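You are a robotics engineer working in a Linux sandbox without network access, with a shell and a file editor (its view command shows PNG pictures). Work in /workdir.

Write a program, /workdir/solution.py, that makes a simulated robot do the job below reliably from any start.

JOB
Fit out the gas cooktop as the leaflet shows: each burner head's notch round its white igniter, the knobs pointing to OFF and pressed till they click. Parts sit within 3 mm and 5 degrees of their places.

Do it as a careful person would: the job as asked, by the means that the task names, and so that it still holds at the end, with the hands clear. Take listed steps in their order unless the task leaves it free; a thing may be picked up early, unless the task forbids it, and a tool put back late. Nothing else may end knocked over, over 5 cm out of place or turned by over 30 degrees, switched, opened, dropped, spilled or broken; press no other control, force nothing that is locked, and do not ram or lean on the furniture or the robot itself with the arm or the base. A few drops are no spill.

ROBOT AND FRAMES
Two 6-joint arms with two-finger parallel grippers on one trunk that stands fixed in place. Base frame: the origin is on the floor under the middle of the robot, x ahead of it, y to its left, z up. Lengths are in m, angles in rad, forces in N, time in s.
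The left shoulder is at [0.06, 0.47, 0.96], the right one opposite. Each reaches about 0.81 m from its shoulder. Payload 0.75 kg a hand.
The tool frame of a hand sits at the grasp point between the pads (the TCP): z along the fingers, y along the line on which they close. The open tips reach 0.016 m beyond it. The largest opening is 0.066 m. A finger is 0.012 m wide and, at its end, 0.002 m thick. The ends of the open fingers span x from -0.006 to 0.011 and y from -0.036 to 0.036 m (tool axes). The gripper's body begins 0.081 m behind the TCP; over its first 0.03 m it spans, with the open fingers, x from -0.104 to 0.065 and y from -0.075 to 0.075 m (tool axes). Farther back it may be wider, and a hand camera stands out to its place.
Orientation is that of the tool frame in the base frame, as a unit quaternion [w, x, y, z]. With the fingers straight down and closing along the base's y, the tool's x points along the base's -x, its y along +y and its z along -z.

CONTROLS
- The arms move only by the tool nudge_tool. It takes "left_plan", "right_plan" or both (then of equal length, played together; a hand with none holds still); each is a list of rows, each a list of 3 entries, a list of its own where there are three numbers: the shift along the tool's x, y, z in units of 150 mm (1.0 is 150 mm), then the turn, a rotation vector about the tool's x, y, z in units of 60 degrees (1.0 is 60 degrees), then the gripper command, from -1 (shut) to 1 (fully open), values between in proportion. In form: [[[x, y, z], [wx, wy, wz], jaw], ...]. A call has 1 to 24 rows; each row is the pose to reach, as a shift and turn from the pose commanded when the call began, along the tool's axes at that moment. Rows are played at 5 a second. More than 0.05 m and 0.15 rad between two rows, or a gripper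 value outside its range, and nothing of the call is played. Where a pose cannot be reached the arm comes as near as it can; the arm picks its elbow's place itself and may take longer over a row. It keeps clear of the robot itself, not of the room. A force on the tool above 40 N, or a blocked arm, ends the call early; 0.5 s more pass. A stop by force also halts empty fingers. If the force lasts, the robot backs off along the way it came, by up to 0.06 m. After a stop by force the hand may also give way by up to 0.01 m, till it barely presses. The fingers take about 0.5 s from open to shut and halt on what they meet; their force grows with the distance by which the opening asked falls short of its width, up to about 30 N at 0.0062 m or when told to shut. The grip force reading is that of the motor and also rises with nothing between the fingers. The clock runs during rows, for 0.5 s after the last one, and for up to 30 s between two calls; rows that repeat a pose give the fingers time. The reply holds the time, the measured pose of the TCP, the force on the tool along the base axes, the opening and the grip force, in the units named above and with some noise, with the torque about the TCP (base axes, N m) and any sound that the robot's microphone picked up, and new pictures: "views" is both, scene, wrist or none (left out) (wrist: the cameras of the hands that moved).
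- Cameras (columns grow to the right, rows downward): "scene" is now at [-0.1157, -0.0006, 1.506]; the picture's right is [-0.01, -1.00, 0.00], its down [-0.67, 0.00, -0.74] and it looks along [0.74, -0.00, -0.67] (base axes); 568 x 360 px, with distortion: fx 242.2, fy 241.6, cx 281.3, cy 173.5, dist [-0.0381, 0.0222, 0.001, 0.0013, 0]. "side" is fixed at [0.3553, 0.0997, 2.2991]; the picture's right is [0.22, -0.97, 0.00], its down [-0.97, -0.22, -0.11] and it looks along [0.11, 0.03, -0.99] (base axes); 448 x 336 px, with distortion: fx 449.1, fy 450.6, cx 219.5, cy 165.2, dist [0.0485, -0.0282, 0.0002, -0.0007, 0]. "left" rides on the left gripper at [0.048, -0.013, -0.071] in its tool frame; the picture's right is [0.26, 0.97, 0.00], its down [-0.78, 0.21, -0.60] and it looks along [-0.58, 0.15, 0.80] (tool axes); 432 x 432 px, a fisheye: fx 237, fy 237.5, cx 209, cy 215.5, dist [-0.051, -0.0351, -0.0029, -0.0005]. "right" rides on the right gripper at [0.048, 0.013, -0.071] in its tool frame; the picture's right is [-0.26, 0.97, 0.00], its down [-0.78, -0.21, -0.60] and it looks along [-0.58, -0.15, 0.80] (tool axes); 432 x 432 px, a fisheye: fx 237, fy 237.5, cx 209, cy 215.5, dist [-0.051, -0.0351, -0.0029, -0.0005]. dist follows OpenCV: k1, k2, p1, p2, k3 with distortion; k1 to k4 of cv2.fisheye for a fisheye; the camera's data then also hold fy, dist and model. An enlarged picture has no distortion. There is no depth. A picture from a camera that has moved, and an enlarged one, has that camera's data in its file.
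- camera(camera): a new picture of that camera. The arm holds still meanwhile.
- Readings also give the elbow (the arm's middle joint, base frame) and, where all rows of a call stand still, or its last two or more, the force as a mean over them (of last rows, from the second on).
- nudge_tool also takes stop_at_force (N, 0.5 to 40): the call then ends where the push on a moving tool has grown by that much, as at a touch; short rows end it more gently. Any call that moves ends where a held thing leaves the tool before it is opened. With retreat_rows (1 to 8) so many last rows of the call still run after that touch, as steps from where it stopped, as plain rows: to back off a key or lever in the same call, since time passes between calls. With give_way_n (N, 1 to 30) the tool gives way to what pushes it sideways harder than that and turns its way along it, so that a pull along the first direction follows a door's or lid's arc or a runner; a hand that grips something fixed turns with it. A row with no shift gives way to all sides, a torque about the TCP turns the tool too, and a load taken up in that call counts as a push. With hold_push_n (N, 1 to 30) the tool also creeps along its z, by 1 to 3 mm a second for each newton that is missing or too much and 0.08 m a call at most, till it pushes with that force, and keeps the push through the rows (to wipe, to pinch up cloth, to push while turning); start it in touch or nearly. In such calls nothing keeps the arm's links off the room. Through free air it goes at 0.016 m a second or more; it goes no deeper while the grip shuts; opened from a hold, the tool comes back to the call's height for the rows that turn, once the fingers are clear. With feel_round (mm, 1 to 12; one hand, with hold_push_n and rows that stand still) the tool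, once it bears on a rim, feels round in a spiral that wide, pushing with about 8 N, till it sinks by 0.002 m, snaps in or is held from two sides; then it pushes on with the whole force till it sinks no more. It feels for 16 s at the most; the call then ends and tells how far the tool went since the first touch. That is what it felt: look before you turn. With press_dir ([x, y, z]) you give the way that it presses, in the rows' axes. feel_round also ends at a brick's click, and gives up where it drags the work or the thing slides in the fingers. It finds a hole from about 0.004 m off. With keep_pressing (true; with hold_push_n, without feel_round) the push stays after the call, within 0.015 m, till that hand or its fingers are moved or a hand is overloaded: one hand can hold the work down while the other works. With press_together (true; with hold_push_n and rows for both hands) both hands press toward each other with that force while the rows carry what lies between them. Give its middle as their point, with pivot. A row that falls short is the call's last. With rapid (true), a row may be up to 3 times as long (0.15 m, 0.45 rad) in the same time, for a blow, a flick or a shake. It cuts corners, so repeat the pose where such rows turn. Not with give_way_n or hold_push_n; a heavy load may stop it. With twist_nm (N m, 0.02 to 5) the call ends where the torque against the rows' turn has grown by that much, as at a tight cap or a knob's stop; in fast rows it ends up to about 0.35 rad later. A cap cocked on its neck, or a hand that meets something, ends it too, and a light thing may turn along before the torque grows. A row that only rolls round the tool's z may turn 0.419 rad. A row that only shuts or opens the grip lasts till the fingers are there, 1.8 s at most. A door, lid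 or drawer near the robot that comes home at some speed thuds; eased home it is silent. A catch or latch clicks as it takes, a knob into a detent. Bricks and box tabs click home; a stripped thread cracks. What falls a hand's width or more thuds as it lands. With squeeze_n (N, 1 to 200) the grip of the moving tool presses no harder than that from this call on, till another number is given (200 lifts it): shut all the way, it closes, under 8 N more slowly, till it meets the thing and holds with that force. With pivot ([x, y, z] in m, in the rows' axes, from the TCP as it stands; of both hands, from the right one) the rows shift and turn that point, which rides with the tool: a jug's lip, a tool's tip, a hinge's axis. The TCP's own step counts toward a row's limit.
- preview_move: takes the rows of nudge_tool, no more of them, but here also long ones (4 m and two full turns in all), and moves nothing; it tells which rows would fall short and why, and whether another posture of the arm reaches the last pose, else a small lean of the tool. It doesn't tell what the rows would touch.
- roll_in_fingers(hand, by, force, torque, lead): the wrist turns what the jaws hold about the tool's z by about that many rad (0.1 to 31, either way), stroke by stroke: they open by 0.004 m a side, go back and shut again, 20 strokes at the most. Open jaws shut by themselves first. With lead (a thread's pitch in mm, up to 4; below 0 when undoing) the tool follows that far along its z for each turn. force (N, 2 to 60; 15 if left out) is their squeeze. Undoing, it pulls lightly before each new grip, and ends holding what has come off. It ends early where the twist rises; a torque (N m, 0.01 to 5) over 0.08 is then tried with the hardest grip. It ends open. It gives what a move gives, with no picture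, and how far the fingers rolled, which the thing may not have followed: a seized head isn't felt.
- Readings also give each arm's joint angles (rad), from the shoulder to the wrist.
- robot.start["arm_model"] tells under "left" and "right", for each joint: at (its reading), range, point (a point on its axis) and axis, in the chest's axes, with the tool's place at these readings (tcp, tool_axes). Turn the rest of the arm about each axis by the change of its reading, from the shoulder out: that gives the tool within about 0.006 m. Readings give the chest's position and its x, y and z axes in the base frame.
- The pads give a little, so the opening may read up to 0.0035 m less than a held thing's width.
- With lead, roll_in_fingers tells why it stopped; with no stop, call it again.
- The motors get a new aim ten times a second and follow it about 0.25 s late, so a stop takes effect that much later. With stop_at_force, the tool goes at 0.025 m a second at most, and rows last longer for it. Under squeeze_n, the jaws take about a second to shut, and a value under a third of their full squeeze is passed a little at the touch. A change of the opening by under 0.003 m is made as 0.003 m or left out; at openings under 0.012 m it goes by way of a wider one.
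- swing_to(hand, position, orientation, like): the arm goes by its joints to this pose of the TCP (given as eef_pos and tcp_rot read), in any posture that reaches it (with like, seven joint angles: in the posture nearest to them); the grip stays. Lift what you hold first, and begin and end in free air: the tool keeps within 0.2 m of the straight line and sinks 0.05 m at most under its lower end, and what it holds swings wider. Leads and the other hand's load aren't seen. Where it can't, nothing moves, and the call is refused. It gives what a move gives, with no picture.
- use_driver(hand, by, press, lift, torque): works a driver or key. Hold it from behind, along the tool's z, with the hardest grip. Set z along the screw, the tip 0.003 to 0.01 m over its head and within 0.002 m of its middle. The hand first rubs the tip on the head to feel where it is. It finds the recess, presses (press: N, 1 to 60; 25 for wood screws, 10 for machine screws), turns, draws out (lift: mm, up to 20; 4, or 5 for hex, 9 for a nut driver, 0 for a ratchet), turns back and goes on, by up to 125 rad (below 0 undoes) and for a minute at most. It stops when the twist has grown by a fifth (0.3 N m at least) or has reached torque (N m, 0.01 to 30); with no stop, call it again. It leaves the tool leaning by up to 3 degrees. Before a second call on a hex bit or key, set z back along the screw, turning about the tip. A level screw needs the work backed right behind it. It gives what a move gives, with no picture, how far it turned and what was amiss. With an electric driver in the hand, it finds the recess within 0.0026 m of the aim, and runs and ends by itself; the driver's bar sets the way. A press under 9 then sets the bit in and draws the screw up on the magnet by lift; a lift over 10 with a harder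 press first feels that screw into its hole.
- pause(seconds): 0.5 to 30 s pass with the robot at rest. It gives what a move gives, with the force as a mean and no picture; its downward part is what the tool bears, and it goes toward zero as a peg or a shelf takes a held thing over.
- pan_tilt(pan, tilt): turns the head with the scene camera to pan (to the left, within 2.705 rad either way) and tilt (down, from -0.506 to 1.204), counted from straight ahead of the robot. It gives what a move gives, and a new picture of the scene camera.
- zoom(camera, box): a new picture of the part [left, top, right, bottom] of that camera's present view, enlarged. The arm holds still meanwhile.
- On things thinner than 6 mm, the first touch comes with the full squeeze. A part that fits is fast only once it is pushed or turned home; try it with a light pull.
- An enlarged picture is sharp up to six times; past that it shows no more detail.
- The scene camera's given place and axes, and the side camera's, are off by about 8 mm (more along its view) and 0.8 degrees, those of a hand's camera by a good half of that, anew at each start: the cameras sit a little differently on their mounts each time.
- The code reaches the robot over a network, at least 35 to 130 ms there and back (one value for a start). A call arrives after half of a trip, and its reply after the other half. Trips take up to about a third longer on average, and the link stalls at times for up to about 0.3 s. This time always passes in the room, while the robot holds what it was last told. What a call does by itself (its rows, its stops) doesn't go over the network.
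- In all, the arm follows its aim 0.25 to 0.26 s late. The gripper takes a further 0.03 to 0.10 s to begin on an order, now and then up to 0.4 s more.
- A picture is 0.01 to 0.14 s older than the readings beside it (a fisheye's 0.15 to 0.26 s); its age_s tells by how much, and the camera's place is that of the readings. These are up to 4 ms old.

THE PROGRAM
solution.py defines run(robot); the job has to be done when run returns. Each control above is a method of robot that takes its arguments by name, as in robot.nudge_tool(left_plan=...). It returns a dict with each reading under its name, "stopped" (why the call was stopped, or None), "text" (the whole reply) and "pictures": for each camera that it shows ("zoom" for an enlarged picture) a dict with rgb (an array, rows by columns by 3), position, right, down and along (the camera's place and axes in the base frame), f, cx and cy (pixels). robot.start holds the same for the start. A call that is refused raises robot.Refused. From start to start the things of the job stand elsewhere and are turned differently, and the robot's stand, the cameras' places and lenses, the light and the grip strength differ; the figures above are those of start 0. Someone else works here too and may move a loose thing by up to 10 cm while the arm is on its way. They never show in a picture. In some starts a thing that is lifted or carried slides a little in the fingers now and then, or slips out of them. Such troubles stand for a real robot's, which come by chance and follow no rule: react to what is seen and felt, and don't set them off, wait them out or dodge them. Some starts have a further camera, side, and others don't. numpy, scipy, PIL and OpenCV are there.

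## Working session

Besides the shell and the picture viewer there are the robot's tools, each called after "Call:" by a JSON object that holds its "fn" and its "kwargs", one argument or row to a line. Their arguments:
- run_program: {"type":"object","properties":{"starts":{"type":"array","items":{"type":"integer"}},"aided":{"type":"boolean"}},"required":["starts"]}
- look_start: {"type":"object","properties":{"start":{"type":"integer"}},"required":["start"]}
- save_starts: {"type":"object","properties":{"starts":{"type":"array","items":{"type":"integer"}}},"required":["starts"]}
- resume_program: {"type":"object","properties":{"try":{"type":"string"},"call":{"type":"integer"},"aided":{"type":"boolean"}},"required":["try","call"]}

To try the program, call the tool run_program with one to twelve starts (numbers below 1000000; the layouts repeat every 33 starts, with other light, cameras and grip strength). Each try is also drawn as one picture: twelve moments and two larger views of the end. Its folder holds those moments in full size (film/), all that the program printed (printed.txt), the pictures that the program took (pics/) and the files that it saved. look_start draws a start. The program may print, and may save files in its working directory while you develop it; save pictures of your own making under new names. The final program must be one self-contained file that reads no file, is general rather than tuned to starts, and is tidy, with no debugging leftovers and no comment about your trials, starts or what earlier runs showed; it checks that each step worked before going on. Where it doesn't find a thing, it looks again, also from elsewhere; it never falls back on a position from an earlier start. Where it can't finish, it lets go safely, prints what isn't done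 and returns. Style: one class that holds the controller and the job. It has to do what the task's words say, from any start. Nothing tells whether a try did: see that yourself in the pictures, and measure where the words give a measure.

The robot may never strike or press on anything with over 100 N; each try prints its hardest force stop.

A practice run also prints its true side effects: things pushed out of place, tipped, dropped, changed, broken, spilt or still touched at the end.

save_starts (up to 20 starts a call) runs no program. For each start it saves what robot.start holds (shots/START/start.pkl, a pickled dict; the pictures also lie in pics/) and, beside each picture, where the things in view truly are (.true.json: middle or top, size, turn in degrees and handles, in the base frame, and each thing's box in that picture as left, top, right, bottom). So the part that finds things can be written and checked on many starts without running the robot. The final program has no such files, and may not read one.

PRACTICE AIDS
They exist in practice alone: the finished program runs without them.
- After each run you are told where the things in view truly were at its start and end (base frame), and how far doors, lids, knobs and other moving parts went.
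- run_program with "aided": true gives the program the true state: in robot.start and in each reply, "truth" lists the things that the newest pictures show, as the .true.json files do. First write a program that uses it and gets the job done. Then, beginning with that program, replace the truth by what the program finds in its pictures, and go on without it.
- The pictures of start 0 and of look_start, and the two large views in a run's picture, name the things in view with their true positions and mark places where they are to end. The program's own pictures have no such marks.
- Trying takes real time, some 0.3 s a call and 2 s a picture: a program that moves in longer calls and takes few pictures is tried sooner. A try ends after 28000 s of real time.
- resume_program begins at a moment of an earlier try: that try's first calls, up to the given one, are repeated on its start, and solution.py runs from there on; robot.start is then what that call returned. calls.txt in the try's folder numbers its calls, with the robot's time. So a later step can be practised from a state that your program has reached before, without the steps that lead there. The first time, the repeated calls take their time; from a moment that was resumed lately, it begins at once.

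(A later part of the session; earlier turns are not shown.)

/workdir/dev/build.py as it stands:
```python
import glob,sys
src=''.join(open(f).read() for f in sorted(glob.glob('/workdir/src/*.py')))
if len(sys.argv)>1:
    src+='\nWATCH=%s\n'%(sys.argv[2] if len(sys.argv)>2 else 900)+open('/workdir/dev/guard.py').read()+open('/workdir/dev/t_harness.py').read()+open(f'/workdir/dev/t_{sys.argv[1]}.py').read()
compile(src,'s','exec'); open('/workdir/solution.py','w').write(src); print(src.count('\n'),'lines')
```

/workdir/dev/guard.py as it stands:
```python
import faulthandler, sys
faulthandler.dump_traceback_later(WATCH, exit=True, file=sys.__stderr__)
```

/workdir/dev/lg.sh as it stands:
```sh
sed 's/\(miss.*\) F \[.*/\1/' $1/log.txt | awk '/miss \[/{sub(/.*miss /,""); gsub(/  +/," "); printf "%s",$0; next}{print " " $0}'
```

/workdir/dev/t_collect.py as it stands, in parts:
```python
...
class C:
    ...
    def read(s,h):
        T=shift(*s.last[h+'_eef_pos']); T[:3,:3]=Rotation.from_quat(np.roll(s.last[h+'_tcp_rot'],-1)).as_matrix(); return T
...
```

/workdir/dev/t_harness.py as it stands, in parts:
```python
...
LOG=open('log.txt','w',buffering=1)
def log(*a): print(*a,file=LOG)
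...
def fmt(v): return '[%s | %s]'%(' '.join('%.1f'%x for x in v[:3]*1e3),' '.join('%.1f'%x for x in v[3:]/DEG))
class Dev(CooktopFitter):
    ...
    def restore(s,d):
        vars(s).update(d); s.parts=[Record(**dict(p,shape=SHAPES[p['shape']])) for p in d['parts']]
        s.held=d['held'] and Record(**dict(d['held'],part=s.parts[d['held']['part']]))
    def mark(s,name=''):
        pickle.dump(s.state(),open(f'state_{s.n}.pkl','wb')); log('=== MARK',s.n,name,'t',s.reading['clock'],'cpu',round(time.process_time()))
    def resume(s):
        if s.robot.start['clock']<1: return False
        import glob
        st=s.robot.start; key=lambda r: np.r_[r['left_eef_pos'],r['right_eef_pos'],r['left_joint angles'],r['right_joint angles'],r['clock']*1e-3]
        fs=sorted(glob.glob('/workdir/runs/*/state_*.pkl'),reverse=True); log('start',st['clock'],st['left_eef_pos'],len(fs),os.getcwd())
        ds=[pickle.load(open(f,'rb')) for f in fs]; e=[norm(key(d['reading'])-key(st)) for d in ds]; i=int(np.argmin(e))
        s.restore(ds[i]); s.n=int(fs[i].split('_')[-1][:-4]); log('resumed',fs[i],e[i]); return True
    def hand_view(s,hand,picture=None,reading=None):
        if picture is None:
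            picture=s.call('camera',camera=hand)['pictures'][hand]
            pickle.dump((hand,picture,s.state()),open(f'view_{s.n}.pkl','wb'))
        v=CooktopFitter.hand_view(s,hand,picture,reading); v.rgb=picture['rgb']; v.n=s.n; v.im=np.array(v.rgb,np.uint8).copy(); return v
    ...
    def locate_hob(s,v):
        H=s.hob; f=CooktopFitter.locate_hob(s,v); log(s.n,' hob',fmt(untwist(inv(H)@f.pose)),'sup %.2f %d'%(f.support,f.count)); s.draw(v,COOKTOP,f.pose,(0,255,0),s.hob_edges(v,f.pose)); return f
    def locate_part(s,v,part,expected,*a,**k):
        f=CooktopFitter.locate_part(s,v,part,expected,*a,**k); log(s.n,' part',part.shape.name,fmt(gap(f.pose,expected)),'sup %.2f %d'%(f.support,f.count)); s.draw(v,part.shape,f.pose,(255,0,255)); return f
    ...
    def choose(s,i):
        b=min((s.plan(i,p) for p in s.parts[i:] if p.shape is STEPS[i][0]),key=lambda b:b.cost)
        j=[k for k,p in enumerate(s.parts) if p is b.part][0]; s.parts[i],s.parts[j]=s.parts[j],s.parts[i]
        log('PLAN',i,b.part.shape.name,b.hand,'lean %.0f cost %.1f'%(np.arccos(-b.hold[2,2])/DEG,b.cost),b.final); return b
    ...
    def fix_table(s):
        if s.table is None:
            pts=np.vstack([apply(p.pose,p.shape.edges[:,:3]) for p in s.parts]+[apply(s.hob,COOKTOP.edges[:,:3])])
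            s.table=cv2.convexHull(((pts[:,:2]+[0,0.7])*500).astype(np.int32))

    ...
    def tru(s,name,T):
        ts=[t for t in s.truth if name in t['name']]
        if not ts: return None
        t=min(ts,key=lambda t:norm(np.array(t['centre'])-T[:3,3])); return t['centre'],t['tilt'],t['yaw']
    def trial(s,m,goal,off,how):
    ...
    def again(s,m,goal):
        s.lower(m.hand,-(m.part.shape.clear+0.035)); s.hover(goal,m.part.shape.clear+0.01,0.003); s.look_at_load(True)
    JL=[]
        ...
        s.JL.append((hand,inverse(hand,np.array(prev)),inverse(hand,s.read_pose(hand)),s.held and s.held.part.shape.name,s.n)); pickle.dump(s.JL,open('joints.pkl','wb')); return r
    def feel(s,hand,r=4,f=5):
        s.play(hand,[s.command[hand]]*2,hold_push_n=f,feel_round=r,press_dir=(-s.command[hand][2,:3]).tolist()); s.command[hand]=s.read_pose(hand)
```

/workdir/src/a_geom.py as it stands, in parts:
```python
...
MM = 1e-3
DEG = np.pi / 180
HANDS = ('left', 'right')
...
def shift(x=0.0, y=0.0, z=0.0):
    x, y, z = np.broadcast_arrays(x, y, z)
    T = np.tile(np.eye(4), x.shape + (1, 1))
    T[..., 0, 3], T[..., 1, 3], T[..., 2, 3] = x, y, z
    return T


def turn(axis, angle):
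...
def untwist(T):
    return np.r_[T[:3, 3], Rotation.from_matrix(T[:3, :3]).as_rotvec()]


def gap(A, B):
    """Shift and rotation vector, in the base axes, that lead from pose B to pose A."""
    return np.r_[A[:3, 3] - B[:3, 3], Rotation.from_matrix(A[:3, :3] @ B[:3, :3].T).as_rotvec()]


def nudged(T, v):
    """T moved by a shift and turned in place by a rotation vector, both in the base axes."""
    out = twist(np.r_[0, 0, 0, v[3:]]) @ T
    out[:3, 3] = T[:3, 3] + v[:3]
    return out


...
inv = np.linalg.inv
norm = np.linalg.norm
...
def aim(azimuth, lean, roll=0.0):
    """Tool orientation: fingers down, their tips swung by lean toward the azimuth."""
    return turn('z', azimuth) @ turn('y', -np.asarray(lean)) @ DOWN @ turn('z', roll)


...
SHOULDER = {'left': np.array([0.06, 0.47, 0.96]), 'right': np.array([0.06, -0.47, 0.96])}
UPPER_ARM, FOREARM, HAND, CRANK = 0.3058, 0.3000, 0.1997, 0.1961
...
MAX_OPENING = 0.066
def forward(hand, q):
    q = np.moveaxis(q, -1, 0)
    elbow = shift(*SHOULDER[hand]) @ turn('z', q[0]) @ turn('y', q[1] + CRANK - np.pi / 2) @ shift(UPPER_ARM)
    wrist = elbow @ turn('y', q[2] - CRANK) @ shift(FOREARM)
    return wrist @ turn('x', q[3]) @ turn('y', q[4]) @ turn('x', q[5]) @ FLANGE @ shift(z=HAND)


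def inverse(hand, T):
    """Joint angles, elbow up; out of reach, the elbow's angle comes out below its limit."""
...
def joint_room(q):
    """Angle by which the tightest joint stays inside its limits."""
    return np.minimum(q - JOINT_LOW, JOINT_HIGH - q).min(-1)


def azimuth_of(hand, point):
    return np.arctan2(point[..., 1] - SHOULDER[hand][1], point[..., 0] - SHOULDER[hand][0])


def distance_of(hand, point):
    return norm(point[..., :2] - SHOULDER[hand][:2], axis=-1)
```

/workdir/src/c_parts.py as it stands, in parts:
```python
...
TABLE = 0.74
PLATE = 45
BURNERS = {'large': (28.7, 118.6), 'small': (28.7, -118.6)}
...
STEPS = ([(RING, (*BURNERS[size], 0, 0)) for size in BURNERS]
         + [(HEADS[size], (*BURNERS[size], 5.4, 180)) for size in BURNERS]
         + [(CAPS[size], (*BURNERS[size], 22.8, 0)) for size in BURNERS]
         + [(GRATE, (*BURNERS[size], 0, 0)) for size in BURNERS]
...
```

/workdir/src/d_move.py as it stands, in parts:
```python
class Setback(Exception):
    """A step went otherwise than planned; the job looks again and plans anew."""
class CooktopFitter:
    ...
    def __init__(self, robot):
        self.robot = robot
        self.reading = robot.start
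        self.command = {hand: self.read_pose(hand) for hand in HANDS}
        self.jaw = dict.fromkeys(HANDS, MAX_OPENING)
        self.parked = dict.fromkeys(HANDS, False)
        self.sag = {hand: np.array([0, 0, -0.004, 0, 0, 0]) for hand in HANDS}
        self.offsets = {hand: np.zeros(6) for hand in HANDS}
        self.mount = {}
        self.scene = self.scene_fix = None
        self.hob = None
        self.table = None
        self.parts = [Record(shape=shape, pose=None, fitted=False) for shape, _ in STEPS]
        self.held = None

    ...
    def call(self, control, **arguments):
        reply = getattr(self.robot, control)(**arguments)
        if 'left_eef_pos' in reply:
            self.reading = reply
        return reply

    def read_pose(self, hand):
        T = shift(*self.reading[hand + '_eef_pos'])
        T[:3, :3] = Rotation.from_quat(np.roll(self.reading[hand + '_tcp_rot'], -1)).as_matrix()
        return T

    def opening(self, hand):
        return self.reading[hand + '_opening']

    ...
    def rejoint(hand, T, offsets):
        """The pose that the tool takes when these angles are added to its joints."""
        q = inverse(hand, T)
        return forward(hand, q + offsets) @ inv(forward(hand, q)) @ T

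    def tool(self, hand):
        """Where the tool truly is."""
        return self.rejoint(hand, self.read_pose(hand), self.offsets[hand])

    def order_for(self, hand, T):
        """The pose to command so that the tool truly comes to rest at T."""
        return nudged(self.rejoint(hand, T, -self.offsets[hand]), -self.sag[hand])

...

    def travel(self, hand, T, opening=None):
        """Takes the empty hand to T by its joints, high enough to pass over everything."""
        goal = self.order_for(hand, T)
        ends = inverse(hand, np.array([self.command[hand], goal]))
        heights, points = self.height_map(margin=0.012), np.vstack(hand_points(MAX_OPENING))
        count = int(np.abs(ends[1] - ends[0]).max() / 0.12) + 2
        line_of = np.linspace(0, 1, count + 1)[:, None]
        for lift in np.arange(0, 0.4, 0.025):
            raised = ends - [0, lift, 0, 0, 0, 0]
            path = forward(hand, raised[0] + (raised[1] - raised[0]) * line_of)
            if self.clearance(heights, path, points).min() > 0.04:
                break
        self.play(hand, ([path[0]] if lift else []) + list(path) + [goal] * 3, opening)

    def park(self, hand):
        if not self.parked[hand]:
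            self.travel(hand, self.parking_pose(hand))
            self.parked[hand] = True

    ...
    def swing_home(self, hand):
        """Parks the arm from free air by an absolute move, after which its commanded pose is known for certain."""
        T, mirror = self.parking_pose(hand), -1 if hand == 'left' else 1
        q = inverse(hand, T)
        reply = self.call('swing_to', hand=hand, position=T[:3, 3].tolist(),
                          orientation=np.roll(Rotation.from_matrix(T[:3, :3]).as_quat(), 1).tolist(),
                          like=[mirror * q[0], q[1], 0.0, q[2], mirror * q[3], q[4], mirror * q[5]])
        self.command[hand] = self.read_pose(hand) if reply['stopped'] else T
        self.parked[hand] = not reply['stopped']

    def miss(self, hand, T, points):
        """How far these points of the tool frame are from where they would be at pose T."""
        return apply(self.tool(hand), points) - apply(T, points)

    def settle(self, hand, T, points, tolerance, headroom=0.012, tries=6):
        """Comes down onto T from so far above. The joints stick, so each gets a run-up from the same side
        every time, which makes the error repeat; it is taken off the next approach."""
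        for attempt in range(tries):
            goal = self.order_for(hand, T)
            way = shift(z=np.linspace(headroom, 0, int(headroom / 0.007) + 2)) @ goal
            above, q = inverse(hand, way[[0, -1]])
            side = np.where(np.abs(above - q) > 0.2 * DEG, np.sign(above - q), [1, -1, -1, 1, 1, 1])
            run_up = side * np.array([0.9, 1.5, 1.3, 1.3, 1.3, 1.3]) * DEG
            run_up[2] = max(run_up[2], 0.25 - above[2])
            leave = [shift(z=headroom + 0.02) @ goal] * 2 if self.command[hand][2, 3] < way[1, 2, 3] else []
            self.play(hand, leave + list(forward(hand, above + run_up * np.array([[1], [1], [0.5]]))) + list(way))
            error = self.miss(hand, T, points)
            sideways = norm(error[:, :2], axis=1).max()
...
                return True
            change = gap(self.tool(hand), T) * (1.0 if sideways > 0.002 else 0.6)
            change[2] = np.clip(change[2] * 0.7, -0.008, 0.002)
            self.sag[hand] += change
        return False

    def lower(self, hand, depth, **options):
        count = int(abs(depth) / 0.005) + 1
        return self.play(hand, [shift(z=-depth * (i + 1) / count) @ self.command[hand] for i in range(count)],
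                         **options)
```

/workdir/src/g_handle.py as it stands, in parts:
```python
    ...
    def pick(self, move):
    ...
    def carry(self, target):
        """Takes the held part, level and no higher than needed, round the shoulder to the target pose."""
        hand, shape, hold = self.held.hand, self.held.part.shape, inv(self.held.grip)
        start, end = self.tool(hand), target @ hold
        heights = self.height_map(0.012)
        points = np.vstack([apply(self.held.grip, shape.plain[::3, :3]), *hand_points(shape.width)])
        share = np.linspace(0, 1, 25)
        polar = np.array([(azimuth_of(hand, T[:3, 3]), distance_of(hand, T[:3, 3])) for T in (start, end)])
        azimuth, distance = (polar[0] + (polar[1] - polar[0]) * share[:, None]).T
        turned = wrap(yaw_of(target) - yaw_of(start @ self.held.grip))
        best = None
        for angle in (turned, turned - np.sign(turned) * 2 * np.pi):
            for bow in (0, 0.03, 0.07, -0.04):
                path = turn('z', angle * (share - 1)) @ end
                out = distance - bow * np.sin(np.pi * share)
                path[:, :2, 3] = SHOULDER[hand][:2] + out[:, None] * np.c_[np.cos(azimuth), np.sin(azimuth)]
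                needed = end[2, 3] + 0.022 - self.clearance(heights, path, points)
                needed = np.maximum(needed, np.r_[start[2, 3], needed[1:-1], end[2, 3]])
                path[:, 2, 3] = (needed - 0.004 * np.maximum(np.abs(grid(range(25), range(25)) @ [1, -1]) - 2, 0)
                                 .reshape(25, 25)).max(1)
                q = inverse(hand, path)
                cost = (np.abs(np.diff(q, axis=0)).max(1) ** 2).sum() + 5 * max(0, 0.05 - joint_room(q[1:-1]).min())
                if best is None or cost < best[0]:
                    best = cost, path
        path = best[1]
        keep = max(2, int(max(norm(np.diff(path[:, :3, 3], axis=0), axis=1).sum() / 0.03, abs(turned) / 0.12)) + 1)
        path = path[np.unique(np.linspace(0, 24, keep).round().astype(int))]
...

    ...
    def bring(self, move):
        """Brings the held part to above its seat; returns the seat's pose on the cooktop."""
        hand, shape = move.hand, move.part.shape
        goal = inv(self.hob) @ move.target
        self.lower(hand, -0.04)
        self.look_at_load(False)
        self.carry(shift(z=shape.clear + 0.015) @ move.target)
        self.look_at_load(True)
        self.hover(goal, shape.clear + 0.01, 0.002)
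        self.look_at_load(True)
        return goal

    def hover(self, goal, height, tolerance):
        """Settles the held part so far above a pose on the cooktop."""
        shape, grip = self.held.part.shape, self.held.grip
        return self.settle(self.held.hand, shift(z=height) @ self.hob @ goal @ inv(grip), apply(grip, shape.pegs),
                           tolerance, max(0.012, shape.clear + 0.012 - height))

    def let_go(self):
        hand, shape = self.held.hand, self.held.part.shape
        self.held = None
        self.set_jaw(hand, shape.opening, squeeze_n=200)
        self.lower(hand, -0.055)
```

```bash
cd /workdir && cat > dev/t_fr.py <<'E'
def run(robot):
    s=Dev(robot); rng=np.random.default_rng(int(robot.start['left_eef_pos'][0]*1e4)); out=[]
    for h in HANDS: s.swing_home(h)
    def both(Q):
        plans={}
        for h in HANDS:
            rows=[]
            for q in Q[h]:
                T=forward(h,q); st=untwist(inv(s.command[h])@T); rows.append([(st[:3]/0.15).tolist(),(st[3:]/(60*DEG)).tolist(),1.0])
            plans[h+'_plan']=rows
        r=s.call('nudge_tool',**plans)
        for h in HANDS: s.command[h]=forward(h,Q[h][-1]); out.append((h,Q[h],inverse(h,s.read_pose(h)),r[h+'_wrist_force']))
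        if r['stopped'] or 'commanded pose is now' in r['text']: raise RuntimeError(r['text'])
    try:
      for k in range(9):
        goal={}
        for h in HANDS:
            for _ in range(500):
                az=rng.uniform(-0.35,0.2) if h=='left' else rng.uniform(0.15,0.4)
                T=shift(*SHOULDER[h][:2],0.9)@turn('z',az)@shift(rng.uniform(0.33,0.72))@aim(rng.uniform(-0.7,0.7),rng.uniform(0,0.7),rng.uniform(-1,1)); q=inverse(h,T)
                if joint_room(q)>0.1 and T[0,3]<0.7: break
            goal[h]=q
        q0={h:inverse(h,s.command[h]) for h in HANDS}
        path={h:q0[h]+(goal[h]-q0[h])*np.linspace(0,1,45)[1:,None] for h in HANDS}
        both({h:path[h][:22] for h in HANDS}); both({h:path[h][22:] for h in HANDS})
        cur={h:goal[h].copy() for h in HANDS}; sg=rng.choice([-1,1],6)
        for step in (3.0,-3.5,-0.5,-0.5,1.0,0.5,0.5,0.5,0.5,0.5):
            n=2 if abs(step)>2 else 1
            both({h:cur[h]+sg*step*DEG*np.arange(1,n+1)[:,None]/n for h in HANDS})
            for h in HANDS: cur[h]=cur[h]+sg*step*DEG
    except Exception: traceback.print_exc(file=LOG); print('EXC')
    pickle.dump(out,open('fr.pkl','wb'))
E
python3 dev/build.py fr 400
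```

```text
1209 lines
```

Call:
{"fn": "run_program", "kwargs": {
  "starts": [1,2,7],
  "aided": true
}}

```text
start 1: the program ran to its end; ended at 172 s after 110 calls; force stops 0; side effects: none; picture: runs/020_start1/film.png
truly, at the start (base frame, m): gas cooktop middle [0.584, 0.212, 0.777], turned -95.0 degrees; drip ring middle [0.368, 0.68, 0.747], turned 33.0 degrees; large burner head middle [0.377, 0.02, 0.752], turned 89.0 degrees; large burner cap middle [0.375, 0.322, 0.747], turned -90.0 degrees; burner grate middle [0.601, 0.572, 0.765], turned 3.0 degrees; knob bezel middle [0.46, 0.526, 0.744], turned 73.0 degrees; drip ring middle [0.493, -0.246, 0.747], turned -80.0 degrees; small burner head middle [0.36, 0.407, 0.752], turned 42.0 degrees; small burner cap middle [0.368, 0.109, 0.747], turned -16.0 degrees; burner grate middle [0.688, -0.158, 0.765], turned 19.0 degrees; knob bezel middle [0.426, -0.115, 0.744], turned -64.0 degrees; control knob middle [0.363, 0.248, 0.752], turned -8.0 degrees; control knob middle [0.356, 0.18, 0.752], turned -29.0 degrees
truly, at the end (base frame, m): gas cooktop middle [0.584, 0.212, 0.777], turned -95.0 degrees; drip ring middle [0.368, 0.68, 0.747], turned 33.0 degrees; large burner head middle [0.377, 0.02, 0.752], turned 89.0 degrees; large burner cap middle [0.375, 0.322, 0.747], turned -90.0 degrees; burner grate middle [0.601, 0.572, 0.765], turned 3.0 degrees; knob bezel middle [0.46, 0.526, 0.744], turned 73.0 degrees; drip ring middle [0.493, -0.246, 0.747], turned -80.0 degrees; small burner head middle [0.36, 0.407, 0.752], turned 42.0 degrees; small burner cap middle [0.368, 0.109, 0.747], turned -16.0 degrees; burner grate middle [0.688, -0.158, 0.765], turned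 19.0 degrees; knob bezel middle [0.426, -0.115, 0.744], turned -64.0 degrees; control knob middle [0.363, 0.248, 0.752], turned -8.0 degrees; control knob middle [0.356, 0.18, 0.752], turned -29.0 degrees

start 2: the program ran to its end; ended at 179 s after 110 calls; force stops 0; side effects: none; picture: runs/020_start2/film.png
truly, at the start (base frame, m): gas cooktop middle [0.536, 0.203, 0.777], turned -88.0 degrees; drip ring middle [0.391, 0.666, 0.747], turned -55.0 degrees; large burner head middle [0.335, 0.089, 0.752], turned -7.0 degrees; large burner cap middle [0.342, 0.319, 0.747], turned -87.0 degrees; burner grate middle [0.68, 0.662, 0.765], turned -132.0 degrees; knob bezel middle [0.489, 0.512, 0.744], turned -149.0 degrees; drip ring middle [0.354, -0.276, 0.747], turned 122.0 degrees; small burner head middle [0.329, 0.425, 0.752], turned 90.0 degrees; small burner cap middle [0.286, -0.146, 0.747], turned -82.0 degrees; burner grate middle [0.574, -0.254, 0.765], turned 129.0 degrees; knob bezel middle [0.303, -0.04, 0.744], turned -103.0 degrees; control knob middle [0.302, 0.24, 0.752], turned 172.0 degrees; control knob middle [0.308, 0.171, 0.752], turned 20.0 degrees
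truly, at the end (base frame, m): gas cooktop middle [0.536, 0.203, 0.777], turned -88.0 degrees; drip ring middle [0.391, 0.666, 0.747], turned -55.0 degrees; large burner head middle [0.335, 0.089, 0.752], turned -7.0 degrees; large burner cap middle [0.342, 0.319, 0.747], turned -87.0 degrees; burner grate middle [0.68, 0.662, 0.765], turned -132.0 degrees; knob bezel middle [0.489, 0.512, 0.744], turned -149.0 degrees; drip ring middle [0.354, -0.276, 0.747], turned 122.0 degrees; small burner head middle [0.329, 0.425, 0.752], turned 90.0 degrees; small burner cap middle [0.286, -0.146, 0.747], turned -82.0 degrees; burner grate middle [0.574, -0.254, 0.765], turned 129.0 degrees; knob bezel middle [0.303, -0.04, 0.744], turned -103.0 degrees; control knob middle [0.302, 0.24, 0.752], turned 172.0 degrees; control knob middle [0.308, 0.171, 0.752], turned 20.0 degrees; leaflet middle [0.8, 0.191, 0.873], turned -92.0 degrees

start 7: the program ran to its end; ended at 178 s after 110 calls; force stops 0; side effects: none; picture: runs/020_start7/film.png
truly, at the start (base frame, m): gas cooktop middle [0.581, 0.202, 0.777], turned -87.0 degrees; drip ring middle [0.439, 0.727, 0.747], turned 173.0 degrees; large burner head middle [0.361, -0.022, 0.752], turned -4.0 degrees; large burner cap middle [0.38, 0.339, 0.747], turned -83.0 degrees; burner grate middle [0.729, 0.636, 0.765], turned -40.0 degrees; knob bezel middle [0.537, 0.488, 0.744], turned -132.0 degrees; drip ring middle [0.48, -0.307, 0.747], turned 53.0 degrees; small burner head middle [0.357, 0.487, 0.752], turned -6.0 degrees; small burner cap middle [0.384, 0.07, 0.747], turned -60.0 degrees; burner grate middle [0.705, -0.203, 0.765], turned -91.0 degrees; knob bezel middle [0.554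, -0.09, 0.744], turned -65.0 degrees; control knob middle [0.383, 0.241, 0.752], turned -170.0 degrees; control knob middle [0.409, -0.107, 0.752], turned -174.0 degrees
truly, at the end (base frame, m): gas cooktop middle [0.581, 0.202, 0.777], turned -87.0 degrees; drip ring middle [0.439, 0.727, 0.747], turned 173.0 degrees; large burner head middle [0.361, -0.022, 0.752], turned -4.0 degrees; large burner cap middle [0.38, 0.339, 0.747], turned -83.0 degrees; burner grate middle [0.729, 0.636, 0.765], turned -40.0 degrees; knob bezel middle [0.537, 0.488, 0.744], turned -132.0 degrees; drip ring middle [0.48, -0.307, 0.747], turned 53.0 degrees; small burner head middle [0.357, 0.487, 0.752], turned -6.0 degrees; small burner cap middle [0.384, 0.07, 0.747], turned -60.0 degrees; burner grate middle [0.705, -0.203, 0.765], turned -91.0 degrees; knob bezel middle [0.554, -0.09, 0.744], turned -65.0 degrees; control knob middle [0.383, 0.241, 0.752], turned -170.0 degrees; control knob middle [0.409, -0.107, 0.752], turned -174.0 degrees
```

```bash
cd /workdir && cat > dev/fr1.py <<'E'
exec(open('/workdir/dev/off.py').read())
import matplotlib; matplotlib.use('Agg')
E
python3 -c "import matplotlib" 2>&1; cat > dev/fr1.py <<'E'
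exec(open('/workdir/dev/off.py').read())
for s in (1,2,7):
    D=pickle.load(open(f'runs/020_start{s}/fr.pkl','rb'))
    for h in HANDS:
        R=[d for d in D if d[0]==h]; print(s,h)
        for k in range(9 if s==1 and h=='left' else 0):
            B=R[12*k+1:12*k+12]; c=np.array([b[1][-1] for b in B])/DEG; r=np.array([b[2] for b in B])/DEG; sg=np.sign(c[1]-c[0])
            T=forward(h,B[0][2]); print(' dist %.2f'%distance_of(h,T[:3,3]),'q',r[0].round(0))
            if k<4:
                for j in range(6): print('   j',j,int(sg[j]),((r-c)[1:,j]*sg[j]).round(2))
E
timeout 60 python3 dev/fr1.py
```

```text
Traceback (most recent call last):
  File "<string>", line 1, in <module>
    import matplotlib
ModuleNotFoundError: No module named 'matplotlib'
1 left
 dist 0.42 q [-13.  11. 111.   5.  42. -62.]
   j 0 -1 [-0.74  0.16  0.11  0.11 -0.47 -0.34 -0.41 -0.39 -0.18 -0.14]
   j 1 -1 [-1.23 -0.66 -0.5  -0.2  -1.25 -1.57 -1.45 -1.3  -1.66 -1.52]
   j 2 -1 [-1.35  0.53  0.26 -0.08 -0.5  -0.69 -0.88 -0.95 -0.87 -0.96]
   j 3 1 [-0.6   0.29 -0.31 -0.17 -0.42  0.03 -0.1  -0.36  0.18  0.07]
   j 4 1 [-0.47  0.63  0.36  0.19  0.47  0.27 -0.08 -0.04 -0.08  0.03]
   j 5 1 [ 0.38  0.29  0.5   0.72  0.03 -0.09 -0.18 -0.05 -0.3  -0.4 ]
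 dist 0.36 q [-12.  -3. 132.   7.  27. -25.]
   j 0 1 [-0.51  0.14  0.12 -0.03 -0.61 -0.48 -0.62 -0.51 -0.35 -0.29]
   j 1 -1 [-0.97  0.23  0.02 -0.09 -1.05 -1.1  -1.05 -1.18 -0.98 -1.01]
   j 2 -1 [-1.29 -0.09 -0.23 -0.14 -0.85 -0.77 -1.06 -0.79 -1.31 -1.2 ]
   j 3 1 [ 0.09 -0.01  0.52  0.78 -0.05 -0.26  0.11 -0.02 -0.18 -0.28]
   j 4 1 [-0.01  0.65  0.21  0.18  0.37  0.41  0.13  0.31 -0.28  0.07]
   j 5 1 [-0.52  0.02 -0.33 -0.69 -0.86 -0.09 -0.67 -0.42 -0.05  0.14]
 dist 0.51 q [  7.  24.  92.   9.  46. -41.]
   j 0 -1 [-0.35  0.2   0.46  0.33 -0.35 -0.36 -0.29 -0.24 -0.4  -0.17]
   j 1 -1 [-1.69 -0.55 -0.35 -0.28 -1.25 -1.75 -2.07 -1.95 -1.82 -1.96]
   j 2 1 [ 0.27  1.08  1.29  1.42  0.65  0.13 -0.18 -0.13  0.14 -0.26]
   j 3 1 [-0.61  0.3   0.51  0.02 -0.36 -0.25 -0.16 -0.12 -0.36 -0.16]
   j 4 -1 [-0.2   0.1   0.19  0.41  0.44 -0.12 -0.39 -0.63 -0.08 -0.56]
   j 5 -1 [-0.87  0.54  0.67  0.32 -0.25 -0.27 -0.32 -0.16 -0.4  -0.25]
 dist 0.61 q [ -0.  41.  64.  11.  54. -10.]
   j 0 -1 [-0.15  0.31  0.39  0.62 -0.3  -0.27 -0.29 -0.31 -0.22 -0.34]
   j 1 -1 [-2.44 -0.52 -0.91 -0.85 -1.96 -2.48 -2.48 -2.45 -2.34 -2.32]
   j 2 -1 [-0.79 -0.47  0.02  0.21 -0.44 -0.38 -0.84 -0.73 -0.98 -0.96]
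   j 3 1 [-0.35  0.54 -0.09  0.39 -0.01 -0.23 -0.1  -0.46 -0.14 -0.23]
   j 4 1 [-0.13 -0.17  0.3   0.38  0.27  0.14 -0.03  0.31  0.17  0.09]
   j 5 -1 [-0.44  0.68  0.08  0.62 -0.11 -0.27  0.04 -0.58 -0.13 -0.34]
 dist 0.36 q [ -7.  -1. 132.  37.  30. -69.]
 dist 0.59 q [-20.  32.  84.  15.  29. -21.]
 dist 0.39 q [-22.   4. 127.  46.  35. -85.]
 dist 0.42 q [  1.  15. 103.  -3.  57. -21.]
 dist 0.40 q [ -6.   3. 127.  22.  25.  -8.]
1 right
2 left
2 right
7 left
7 right
```

```bash
cd /workdir && cat > dev/fr1.py <<'E'
exec(open('/workdir/dev/off.py').read())
def levers(q):
    up=q[...,1]+CRANK; fore=q[...,1]+q[...,2]
    T=forward('left',q*[0,1,1,1,1,1]); 
    return np.sin(up)*UPPER_ARM, np.sin(fore)*FOREARM, T[...,0,2]*HAND, T
X=[];
for s in (1,2,7):
    D=pickle.load(open(f'runs/020_start{s}/fr.pkl','rb'))
    for h in HANDS:
        R=[d for d in D if d[0]==h]
        for k in range(len(R)//12):
            B=R[12*k+1:12*k+12]; c=np.array([b[1][-1] for b in B]); r=np.array([b[2] for b in B]); sg=np.sign(c[1]-c[0])
            for i,d in ((1,1),(2,-1),(3,-1),(4,-1),(8,1),(9,1),(10,1)): X.append(np.r_[s,HANDS.index(h),c[i],(r[i]-c[i])/DEG,sg*d,i])
X=np.array(X); q=X[:,2:8]; lag=X[:,8:14]; d=X[:,14:20]
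a,b,c,T=levers(q)
ax5=(turn('y',q[:,1]+q[:,2]-np.pi/2)@turn('x',q[:,3]))[:,:3,1]; ax4=turn('y',q[:,1]+q[:,2]-np.pi/2)[:,:3,0]
tq=lambda ax,v: np.einsum('ij,ij->i',np.cross(v,[0,0,-1.]),ax)
t4=tq(ax4,T[:,:3,2]); t5=tq(ax5,T[:,:3,2]); t6=tq(T[:,:3,2],T[:,:3,0]); one=np.ones(len(q))
feats={0:[one,d[:,0],d[:,0]*(a+b+c)],1:[one,a,b,c,d[:,1],d[:,1]*(a+b+c)],2:[one,b,c,d[:,2],d[:,2]*(b+c)],3:[one,t4,d[:,3]],4:[one,t5,d[:,4]],5:[one,t6,d[:,5]]}
for j,F in feats.items():
    F=np.array(F).T; w=np.linalg.lstsq(F,lag[:,j],rcond=None)[0]; res=lag[:,j]-F@w
    print(j,w,'sd %.2f'%res.std(),'byarm fric',np.array([(res*d[:,j])[(X[:,0]==s)&(X[:,1]==h)].mean() for s in (1,2,7) for h in (0,1)]),'mean',np.array([res[(X[:,0]==s)&(X[:,1]==h)].mean() for s in (1,2,7) for h in (0,1)]))
    print('    by step',np.array([(res*d[:,j])[X[:,20]==i].mean() for i in (1,2,3,4,8,9,10)]),np.array([res[X[:,20]==i].std() for i in (1,2,3,4,8,9,10)]))
for j,F in {1:[one,a+b+c,d[:,1],d[:,1]*(a+b+c)],2:[one,b+c,d[:,2]]}.items():
    F=np.array(F).T; w=np.linalg.lstsq(F,lag[:,j],rcond=None)[0]; print(j,w,(lag[:,j]-F@w).std())
E
timeout 60 python3 dev/fr1.py
```

```text
0 [-0.01 -0.48  0.47] sd 0.15 byarm fric [-0.01 -0.06  0.02  0.02  0.02  0.01] mean [-0.04  0.    0.01  0.03 -0.01  0.  ]
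    by step [ 0.01  0.1  -0.03 -0.03 -0.01 -0.02 -0.03] [0.18 0.17 0.13 0.15 0.12 0.11 0.14]
1 [ 0.42  3.44  0.28  0.17  0.04 -1.55] sd 0.19 byarm fric [ 0.03 -0.    0.02 -0.01 -0.03 -0.  ] mean [ 0.05  0.07 -0.01  0.02 -0.06 -0.06]
    by step [-0.01 -0.01  0.02  0.04 -0.03 -0.02  0.  ] [0.21 0.22 0.23 0.2  0.16 0.13 0.16]
2 [-0.26  3.04  0.51 -0.25 -0.55] sd 0.28 byarm fric [ 0.02 -0.02 -0.05 -0.01  0.04  0.01] mean [-0.03 -0.01 -0.01 -0.02  0.08 -0.01]
    by step [-0.07 -0.    0.06  0.04 -0.02 -0.01  0.02] [0.31 0.33 0.32 0.24 0.24 0.22 0.25]
3 [ 0.    0.33 -0.19] sd 0.25 byarm fric [-0.02  0.01  0.05 -0.05 -0.02  0.04] mean [ 0.03  0.03 -0.01 -0.05  0.05 -0.05]
    by step [ 0.01 -0.02  0.03 -0.02  0.03  0.01 -0.03] [0.28 0.28 0.24 0.25 0.26 0.23 0.23]
4 [-0.04  0.44 -0.16] sd 0.25 byarm fric [-0.02 -0.05 -0.01  0.05 -0.02  0.04] mean [ 0.04 -0.02 -0.    0.03 -0.05 -0.  ]
    by step [-0.01 -0.04 -0.04  0.05  0.03 -0.01  0.03] [0.24 0.29 0.26 0.23 0.22 0.21 0.22]
5 [-0.01 -0.14 -0.25] sd 0.31 byarm fric [ 0.06 -0.03  0.02 -0.01  0.   -0.04] mean [-0.04 -0.01 -0.    0.07 -0.03  0.01]
    by step [-0.03 -0.03  0.03  0.03  0.02  0.05 -0.07] [0.36 0.34 0.27 0.34 0.3  0.28 0.27]
1 [-0.22  2.56  0.08 -1.59] 0.20352859381182997
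2 [ 0.18  1.23 -0.44] 0.28132545034391926
```

```bash
cd /workdir
python3 - <<'E'
p='/workdir/src/a_geom.py'; s=open(p).read()
s=s.replace('''def azimuth_of(''','''def joint_lag(q):
    """Angles by which the joints sag under the arm's weight, and by which friction makes them trail."""
    upper, fore = UPPER_ARM * np.sin(q[1] + CRANK), FOREARM * np.sin(q[1] + q[2])
    wrist = turn('y', q[1] + q[2] - np.pi / 2) @ turn('x', q[3])
    fingers = (wrist @ turn('y', q[4]))[:3, 0]
    out, weight = HAND * fingers[0], np.cross(fingers, [0, 0, -1])
    sag = [0, 0.42 + 3.44 * upper + 0.28 * fore + 0.17 * out, -0.26 + 3.04 * fore + 0.51 * out,
           0.33 * weight @ wrist[:3, 0], 0.44 * weight @ wrist[:3, 1] - 0.04, 0]
    reach = upper + fore + out
    friction = [max(0.48 - 0.47 * reach, 0.2), 1.55 * reach - 0.04, 0.25 + 0.55 * (fore + out), 0.19, 0.16, 0.25]
    return np.array(sag) * DEG, np.array(friction) * DEG


def azimuth_of(''')
open(p,'w').write(s)
p='/workdir/src/c_parts.py'; s=open(p).read()
s=s.replace("PLATE = 45","PLATE = 46").replace("5.4, 180","6, 180").replace("22.8, 0))","24, 0))")
open(p,'w').write(s)
p='/workdir/src/d_move.py'; s=open(p).read()
s=s.replace("""        self.jaw = dict""","""        self.target = dict(self.command)
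        self.heading = {hand: np.zeros(6) for hand in HANDS}
        self.jaw = dict""")
s=s.replace("        self.sag = {hand: np.array([0, 0, -0.004, 0, 0, 0]) for hand in HANDS}\n","")
a=s.index("    def order_for("); b=s.index("    def travel(")
s=s[:a]+'''    def order_for(self, hand, before, T):
        """The pose to command so that the tool goes on from one true pose to the next, against sag and friction."""
        start, q = inverse(hand, np.array([before, T]))
        self.heading[hand] = np.clip(self.heading[hand] + (q - start) / (0.06 * DEG), -1, 1)
        sag, friction = joint_lag(q)
        return self.rejoint(hand, T, self.heading[hand] * friction - sag - self.offsets[hand])

    def play(self, hand, poses, opening=None, **options):
        """Takes the tool through the poses, with rows between them where they lie far apart."""
        if opening is not None:
            self.jaw[hand] = opening
        self.parked[hand] = False
        rows = []
        for pose in poses:
            before, step = self.target[hand], gap(pose, self.target[hand])
            count = int(max(norm(step[:3]) / 0.04, norm(step[3:]) / 0.12)) + 1
            for share in np.arange(1, count + 1) / count:
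                T = nudged(before, step * share)
                rows += self.bridge(rows[-1] if rows else self.command[hand], self.order_for(hand, self.target[hand], T))
                self.target[hand] = T
        jaw = float(np.clip(2 * self.jaw[hand] / MAX_OPENING - 1, -1, 1))
        for first in range(0, len(rows), 24):
            steps = [untwist(inv(self.command[hand]) @ row) for row in rows[first:first + 24]]
            plan = [[(s[:3] / 0.15).tolist(), (s[3:] / (60 * DEG)).tolist(), jaw] for s in steps]
            reply = self.call('nudge_tool', **{hand + '_plan': plan}, **options)
            self.command[hand] = rows[first + len(steps) - 1]
            if reply['stopped'] or 'reach' in reply['text'] or 'commanded pose is now' in reply['text']:
                self.command[hand], self.target[hand] = self.read_pose(hand), self.tool(hand)
                raise Setback(reply['stopped'] or 'a pose was out of reach')
        return reply

    @staticmethod
    def bridge(before, pose):
        """Rows from one commanded pose to the next, none of them too long."""
        step = gap(pose, before)
        count = int(max(norm(step[:3]) / 0.049, norm(step[3:]) / 0.147)) + 1
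        return [nudged(before, step * (i + 1) / count) for i in range(count)]

    def set_jaw(self, hand, opening, **options):
        self.play(hand, [self.target[hand]] * 2, opening, **options)

    def glide(self, hand, way, step=0.005, **options):
        """Moves the tool by a shift in the base axes, in short rows."""
        shares = np.linspace(0, 1, int(norm(way) / step) + 2)[1:]
        return self.play(hand, list(shift(*np.outer(way, shares)) @ self.target[hand]), **options)

    def rise(self, hand, height):
        """Straight up by so much, and back toward the shoulder as far as the reach demands."""
        here = self.target[hand]
        back = np.arange(0, 0.08, 0.002)
        azimuth = azimuth_of(hand, here[:3, 3])
        ways = np.c_[-back * np.cos(azimuth), -back * np.sin(azimuth), np.full(len(back), height)]
        self.glide(hand, ways[np.argmax(inverse(hand, shift(*ways.T) @ here)[:, 2] > 0.29)], 0.012)

'''+s[b:]
s=s.replace("""        goal = self.order_for(hand, T)
        ends = inverse(hand, np.array([self.command[hand], goal]))""","""        ends = inverse(hand, np.array([self.target[hand], T]))""").replace("[goal] * 3, opening)","[T] * 3, opening)").replace(".min() > 0.04:",".min() > 0.025:")
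s=s.replace("""        self.parked[hand] = not reply""","""        self.target[hand] = self.tool(hand)
        self.parked[hand] = not reply""")
a=s.index("    def settle(")
s=s[:a]+'''    def settle(self, hand, T, points, tolerance, headroom=0.01, tries=6):
        """Comes down onto T from so far above. The joints stick, so each gets a run-up from the same side
        every time, which makes the error repeat; it is taken off the next approach."""
        goal = T
        for attempt in range(tries):
            way = shift(z=np.linspace(headroom, 0, int(headroom / 0.005) + 2)) @ goal
            above, q = inverse(hand, way[[0, -1]])
            side = np.where(np.abs(above - q) > 0.2 * DEG, np.sign(above - q), [1, -1, -1, 1, 1, 1])
            self.play(hand, [way[0], self.rejoint(hand, way[0], side * 0.5 * DEG), *way])
            error = self.miss(hand, T, points)
            sideways = norm(error[:, :2], axis=1).max()
            if sideways < tolerance * (1 + 0.12 * attempt) and np.abs(error[:, 2]).max() < 0.0025 + tolerance:
                return True
            change = gap(T, self.tool(hand)) * (0.9 if sideways > 0.002 else 0.6)
            change[2] = np.clip(change[2] * 0.7, -0.002, 0.006)
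            goal = nudged(goal, change)
        return False

    def trim(self, hand, T, points, tolerance, tries=6):
        for attempt in range(tries):
            error = self.miss(hand, T, points)
            if norm(error[:, :2], axis=1).max() < tolerance:
                return True
            self.play(hand, [nudged(self.target[hand], 0.7 * gap(T, self.tool(hand)))])
'''
open(p,'w').write(s)
p='/workdir/dev/t_harness.py'; s=open(p).read()
a=s.index("    JL=[]"); b=s.index("    def feel(")
s=s[:a]+s[b:]
s=s.replace("s.restore(ds[i]);","s.restore(ds[i]); s.target=ds[i].get('target',{h:s.tool(h) for h in HANDS});")
open(p,'w').write(s)
E
cat > dev/t_a.py <<'E'
def run(robot):
    s=Dev(robot); s.resume(); s.fix_table()
    tips=np.array([(0.003,0.02,0.016),(0.003,-0.02,0.016)])
    try:
        for h,x,y,lean,yaw in [('left',0.6,0.28,9,0),('left',0.6,0.04,30,0),('left',0.47,0.2,0,0.7),('left',0.47,0.11,9,-0.5),('right',0.54,0.0,27,0),('right',0.37,-0.05,0,1.5)]:
            P=np.array([x,y,0.85]); T=shift(*P)@aim(azimuth_of(h,P)+yaw,lean*DEG); s.park(HANDS[h=='left']); s.travel(h,shift(z=0.03)@T)
            log('POSE',h,x,y,lean,fmt(gap(s.tool(h),shift(z=0.03)@T)))
            s.settle(h,T,tips,0.0001); log('peck')
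            s.trim(h,shift(0.002,0.002,0)@T,tips,0.0001,7); log('trim')
            a=s.tool(h); out=[]
            for d in [(0,0,-6),(0,0,10),(0,0,10),(0,0,-14),(4,0,0),(0,4,0),(-4,0,0),(0,-4,0)]:
                a=s.tool(h); s.glide(h,np.array(d)*MM); out.append(gap(s.tool(h)@shift(z=0.016),a@shift(z=0.016))[:3]*1e3-d)
            log('GLIDE err',*out)
    except Exception: traceback.print_exc(file=LOG); print('EXC')
E
python3 dev/build.py a 500
```

```text
1218 lines
```

Call:
{"fn": "resume_program", "kwargs": {
  "try": "012_start0",
  "call": 31,
  "aided": true
}}

```text
start 0: the program ran to its end; ended at 253 s after 136 calls; force stops 0; side effects: none; picture: runs/021_start0/film.png
truly, at the start (base frame, m): gas cooktop middle [0.57, 0.16, 0.777], turned -90.0 degrees; drip ring middle [0.449, 0.623, 0.747], turned -31.0 degrees; large burner head middle [0.376, -0.051, 0.752], turned 12.0 degrees; large burner cap middle [0.372, 0.239, 0.747], turned -180.0 degrees; burner grate middle [0.647, 0.569, 0.765], turned -84.0 degrees; knob bezel middle [0.368, 0.464, 0.744], turned -73.0 degrees; drip ring middle [0.436, -0.292, 0.747], turned 1.0 degrees; small burner head middle [0.372, 0.353, 0.752], turned 156.0 degrees; small burner cap middle [0.372, 0.059, 0.747], turned -93.0 degrees; burner grate middle [0.66, -0.257, 0.765], turned 43.0 degrees; knob bezel middle [0.462, -0.168, 0.744], turned -98.0 degrees; control knob middle [0.46, 0.458, 0.752], turned -98.0 degrees; control knob middle [0.366, 0.156, 0.752], turned 108.0 degrees
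truly, at the end (base frame, m): gas cooktop middle [0.57, 0.16, 0.777], turned -90.0 degrees; drip ring middle [0.449, 0.623, 0.747], turned -31.0 degrees; large burner head middle [0.376, -0.051, 0.752], turned 12.0 degrees; large burner cap middle [0.372, 0.239, 0.747], turned -180.0 degrees; burner grate middle [0.647, 0.569, 0.765], turned -84.0 degrees; knob bezel middle [0.368, 0.464, 0.744], turned -73.0 degrees; drip ring middle [0.436, -0.292, 0.747], turned 1.0 degrees; small burner head middle [0.372, 0.353, 0.752], turned 156.0 degrees; small burner cap middle [0.372, 0.059, 0.747], turned -93.0 degrees; burner grate middle [0.66, -0.257, 0.765], turned 43.0 degrees; knob bezel middle [0.462, -0.168, 0.744], turned -98.0 degrees; control knob middle [0.46, 0.458, 0.752], turned -98.0 degrees; control knob middle [0.366, 0.156, 0.752], turned 108.0 degrees
```

```bash
cd /workdir && sh dev/lg.sh runs/021_start0
```

```text
 start 72.6 [0.2968, 0.5996, 1.0482] 17 /workdir/runs/021_start0
 resumed /workdir/runs/012_start0/state_31.pkl 0.0003162277660168558
 POSE left 0.6 0.28 9 [-0.2 -2.3 -0.6 | 0.3 -0.1 -0.1]
[1.7 0.5 0.4][-0.6 -0.2 -0.6][1.2 0.4 0.7][-0.2 0. 0.6][-0.7 0.3 0.5][-1.6 0.5 -1.1] peck
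[-3.6 -1.5 -1.1][-2.4 -1.9 -0.3][ 0.9 -1.2 0.1][-0. -0.4 0.3][ 0.4 -1. -0.7][ 0.4 -1. -0.5][ 0.8 -0.2 0.6] trim
 GLIDE err [-0.2 -0.2 -0.9] [-0.4  0.3  1.8] [-0.9  0.3 -2.2] [1.4 0.5 1.7] [-1.4  0.1 -1.3] [ 1.2 -0.1  0.4] [1.5 0.9 0.6] [-1.7  1.2 -1.6]
 POSE left 0.6 0.04 30 [1.4 -2.3 -0.8 | 0.2 0.0 -0.1]
[ 1.6 0.8 -1.4][0.7 0. 0.4][-0.4 0.6 -0.4][-0.2 0.9 -3.6][ 0.7 -0.5 1.6][-0.8 -1. -0.9] peck
[-2.8 -3. -0.9][-1.8 -3.4 3. ][ 1.5 1.5 -1.1][0.9 0.4 1.6][-0.2 -0.8 0.9][-1.6 -0.6 -1.6][ 0.8 -0.5 0.2] trim
 GLIDE err [-0.7 -0.  -1.1] [0.5 0.6 1.5] [-0.  -0.  -0.5] [-0.6  0.3 -2.2] [-0.7  0.8 -1.4] [ 2.3 -1.4  3.7] [2.6 2.3 0.6] [-2.5 -0.2 -2.3]
 POSE left 0.47 0.2 0 [1.2 -0.7 0.2 | 0.1 -0.1 -0.2]
[ 1.2 -0.1 1.1][-0.3 -1.1 0.7][ 0.2 -0.5 0.4][ 0.1 -0. -0.4][-0.1 0.4 -0.4][0.2 0.4 0.3] peck
[-1.9 -1.6 0.3][-2.5 -1.2 -1.9][ 1. -1.1 0.1][ 1.2 -1. 0.7][1.2 0.4 0.6][-0.7 0.2 -0.7][-0.7 1.6 0.6] trim
 GLIDE err [ 0.1 -0.2  0.3] [-1.8  0.1  0.3] [-0.8  0.5 -1.2] [ 1.2 -0.5  1.1] [-2.7  0.9 -1.6] [ 1.6 -1.9  0.1] [1.2 0.9 1.2] [-1.3  1.7  0.3]
 POSE left 0.47 0.11 9 [0.5 0.4 -0.6 | 0.1 0.3 0.0]
[ 0. 0.3 -1.1][ 1. 0.1 -0.9][ 1. -1.2 1.7][-0.5 -0.7 1. ][-0.6 1.8 -0.4][ 0.1 -0.2 -0.4] peck
[-1.9 -2.3 -0.1][-2.2 -0.7 -0.7][ 0.3 -1.2 -0.2][1.5 0.8 1.2][-0.8 1.6 -0.5][-0.3 0.7 -1.4][ 0.3 -0.4 0.6] trim
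 GLIDE err [ 0.1 -1.2 -0.6] [-0.8  0.6 -0.1] [-0.6  0.3  0.7] [ 1.  -0.5 -0.1] [-2.3 -0.2 -0.4] [ 1.7 -1.7 -0.2] [0.3 0.2 1.8] [ 0.1  3.1 -1.6]
 POSE right 0.54 0.0 27 [1.0 0.2 -0.4 | 0.1 -0.3 0.1]
[ 1.8 -0.6 -0.7][-1.2 -0.9 -2.5][0.5 0.1 0.2][-1.3 0.8 -0.6][0.4 0.6 0.1][0.2 1.5 0.5] peck
[-1.9 -0.5 0.4][-1.3 -0.6 -1.4][-0.5 -0.6 0.9][0.2 0.1 1.2][ 0.4 -1.6 -4.1][ 0.2 -1.4 0.4][-1. 0.2 -3. ] trim
 GLIDE err [-1.2  0.5 -5.9] [ 1.1 -0.   3.4] [-0.2 -0.2  0.6] [-0.6  0.3 -1. ] [-0.5  0.9 -0.3] [ 1.1 -2.2  0.5] [0.2 1.4 2.2] [-0.5 -0.1  0.5]
 POSE right 0.37 -0.05 0 [0.4 0.3 1.2 | -0.2 0.0 -0.2]
[0.8 1. 0.4][ 1.8 -0. 1.5][0.1 0.3 0. ][-0.8 -0.1 -0.4][ 0.4 -0.7 -0.1][-0.5 0.2 0.5] peck
[-2.5 -1.8 0.5][-1.9 -0.3 1. ][-0.2 0.4 0.5][ 0. -0.6 -1.2][ 0.8 -0.3 -0.2][ 0.5 -0.2 -1.4][-1.5 0.1 1.3] trim
 GLIDE err [ 0.6 -0.6  0.1] [-0.4 -0.2 -1. ] [-0.   0.1 -0.1] [-0.3  0.6 -0.3] [-0.4 -0.8  1. ] [-0.8  0.1 -0.8] [ 1.2  0.8 -0.9] [-0.4  0.6  0.8]
```

```bash
cd /workdir && python3 - <<'E'
p='/workdir/src/d_move.py'; s=open(p).read()
s=s[:s.index("\n    def trim(")]
s=s.replace("(0.9 if sideways > 0.002 else 0.6)","(0.8 if sideways > 0.002 else 0.5)")
open(p,'w').write(s)
p='/workdir/src/g_handle.py'; s=open(p).read()
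s=s.replace("self.play(hand, [self.order_for(hand, T) for T in [*path, path[-1], path[-1]]])","self.play(hand, [path[0], *path, path[-1], path[-1]])")
s=s.replace("self.lower(hand, -0.04)","self.rise(hand, 0.02)").replace("self.lower(hand, -0.055)","self.rise(hand, 0.04)")
s=s.replace("needed = end[2, 3] + 0.022 -","needed = end[2, 3] + 0.016 -")
s=s.replace("max(0.012, shape.clear + 0.012 - height))","0.01)")
open(p,'w').write(s)
p='/workdir/dev/t_harness.py'; s=open(p).read()
s=s.replace("s.lower(m.hand,-(m.part.shape.clear+0.035))","s.rise(m.hand,m.part.shape.clear+0.012)")
s=s.replace("    def feel(","    def lower(s,h,d,**k): return s.glide(h,np.array([0,0,-d]),0.004,**k)\n    def feel(")
open(p,'w').write(s)
E
cat > dev/t_a.py <<'E'
def hook(s,m,goal):
    hand=m.hand; d=s.tool(hand)[:3,3]-(s.tool(hand)@s.held.grip)[:3,3]; d[2]=0; d/=norm(d)
    def how(h,z):
        s.lower(h,z+0.001); s.glide(h,-d*0.007,0.002)
    s.trial(m,goal,d*3.5,how)
def run(robot):
    s=Dev(robot); s.resume(); s.fix_table()
    try:
        for i in (0,2,4,6,8,10):
            m=s.choose(i); s.pick(m); log('opening',s.opening(m.hand)); goal=s.bring(m); s.mark('brought')
            if i==0: hook(s,m,goal)
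            else: s.trial(m,goal,(0,0),lambda h,z: s.lower(h,z+0.001))
            s.let_go(); m.part.fitted=True; m.part.pose=goal
            v=s.hand_view(m.hand); s.locate_hob(v); s.locate_part(v,m.part,s.hob@goal,0.003,0.05); log('END',s.tru(m.part.shape.name,s.hob@goal)); s.mark('done')
    except Exception: traceback.print_exc(file=LOG); print('EXC')
E
python3 dev/build.py a 550
```

```text
1213 lines
```

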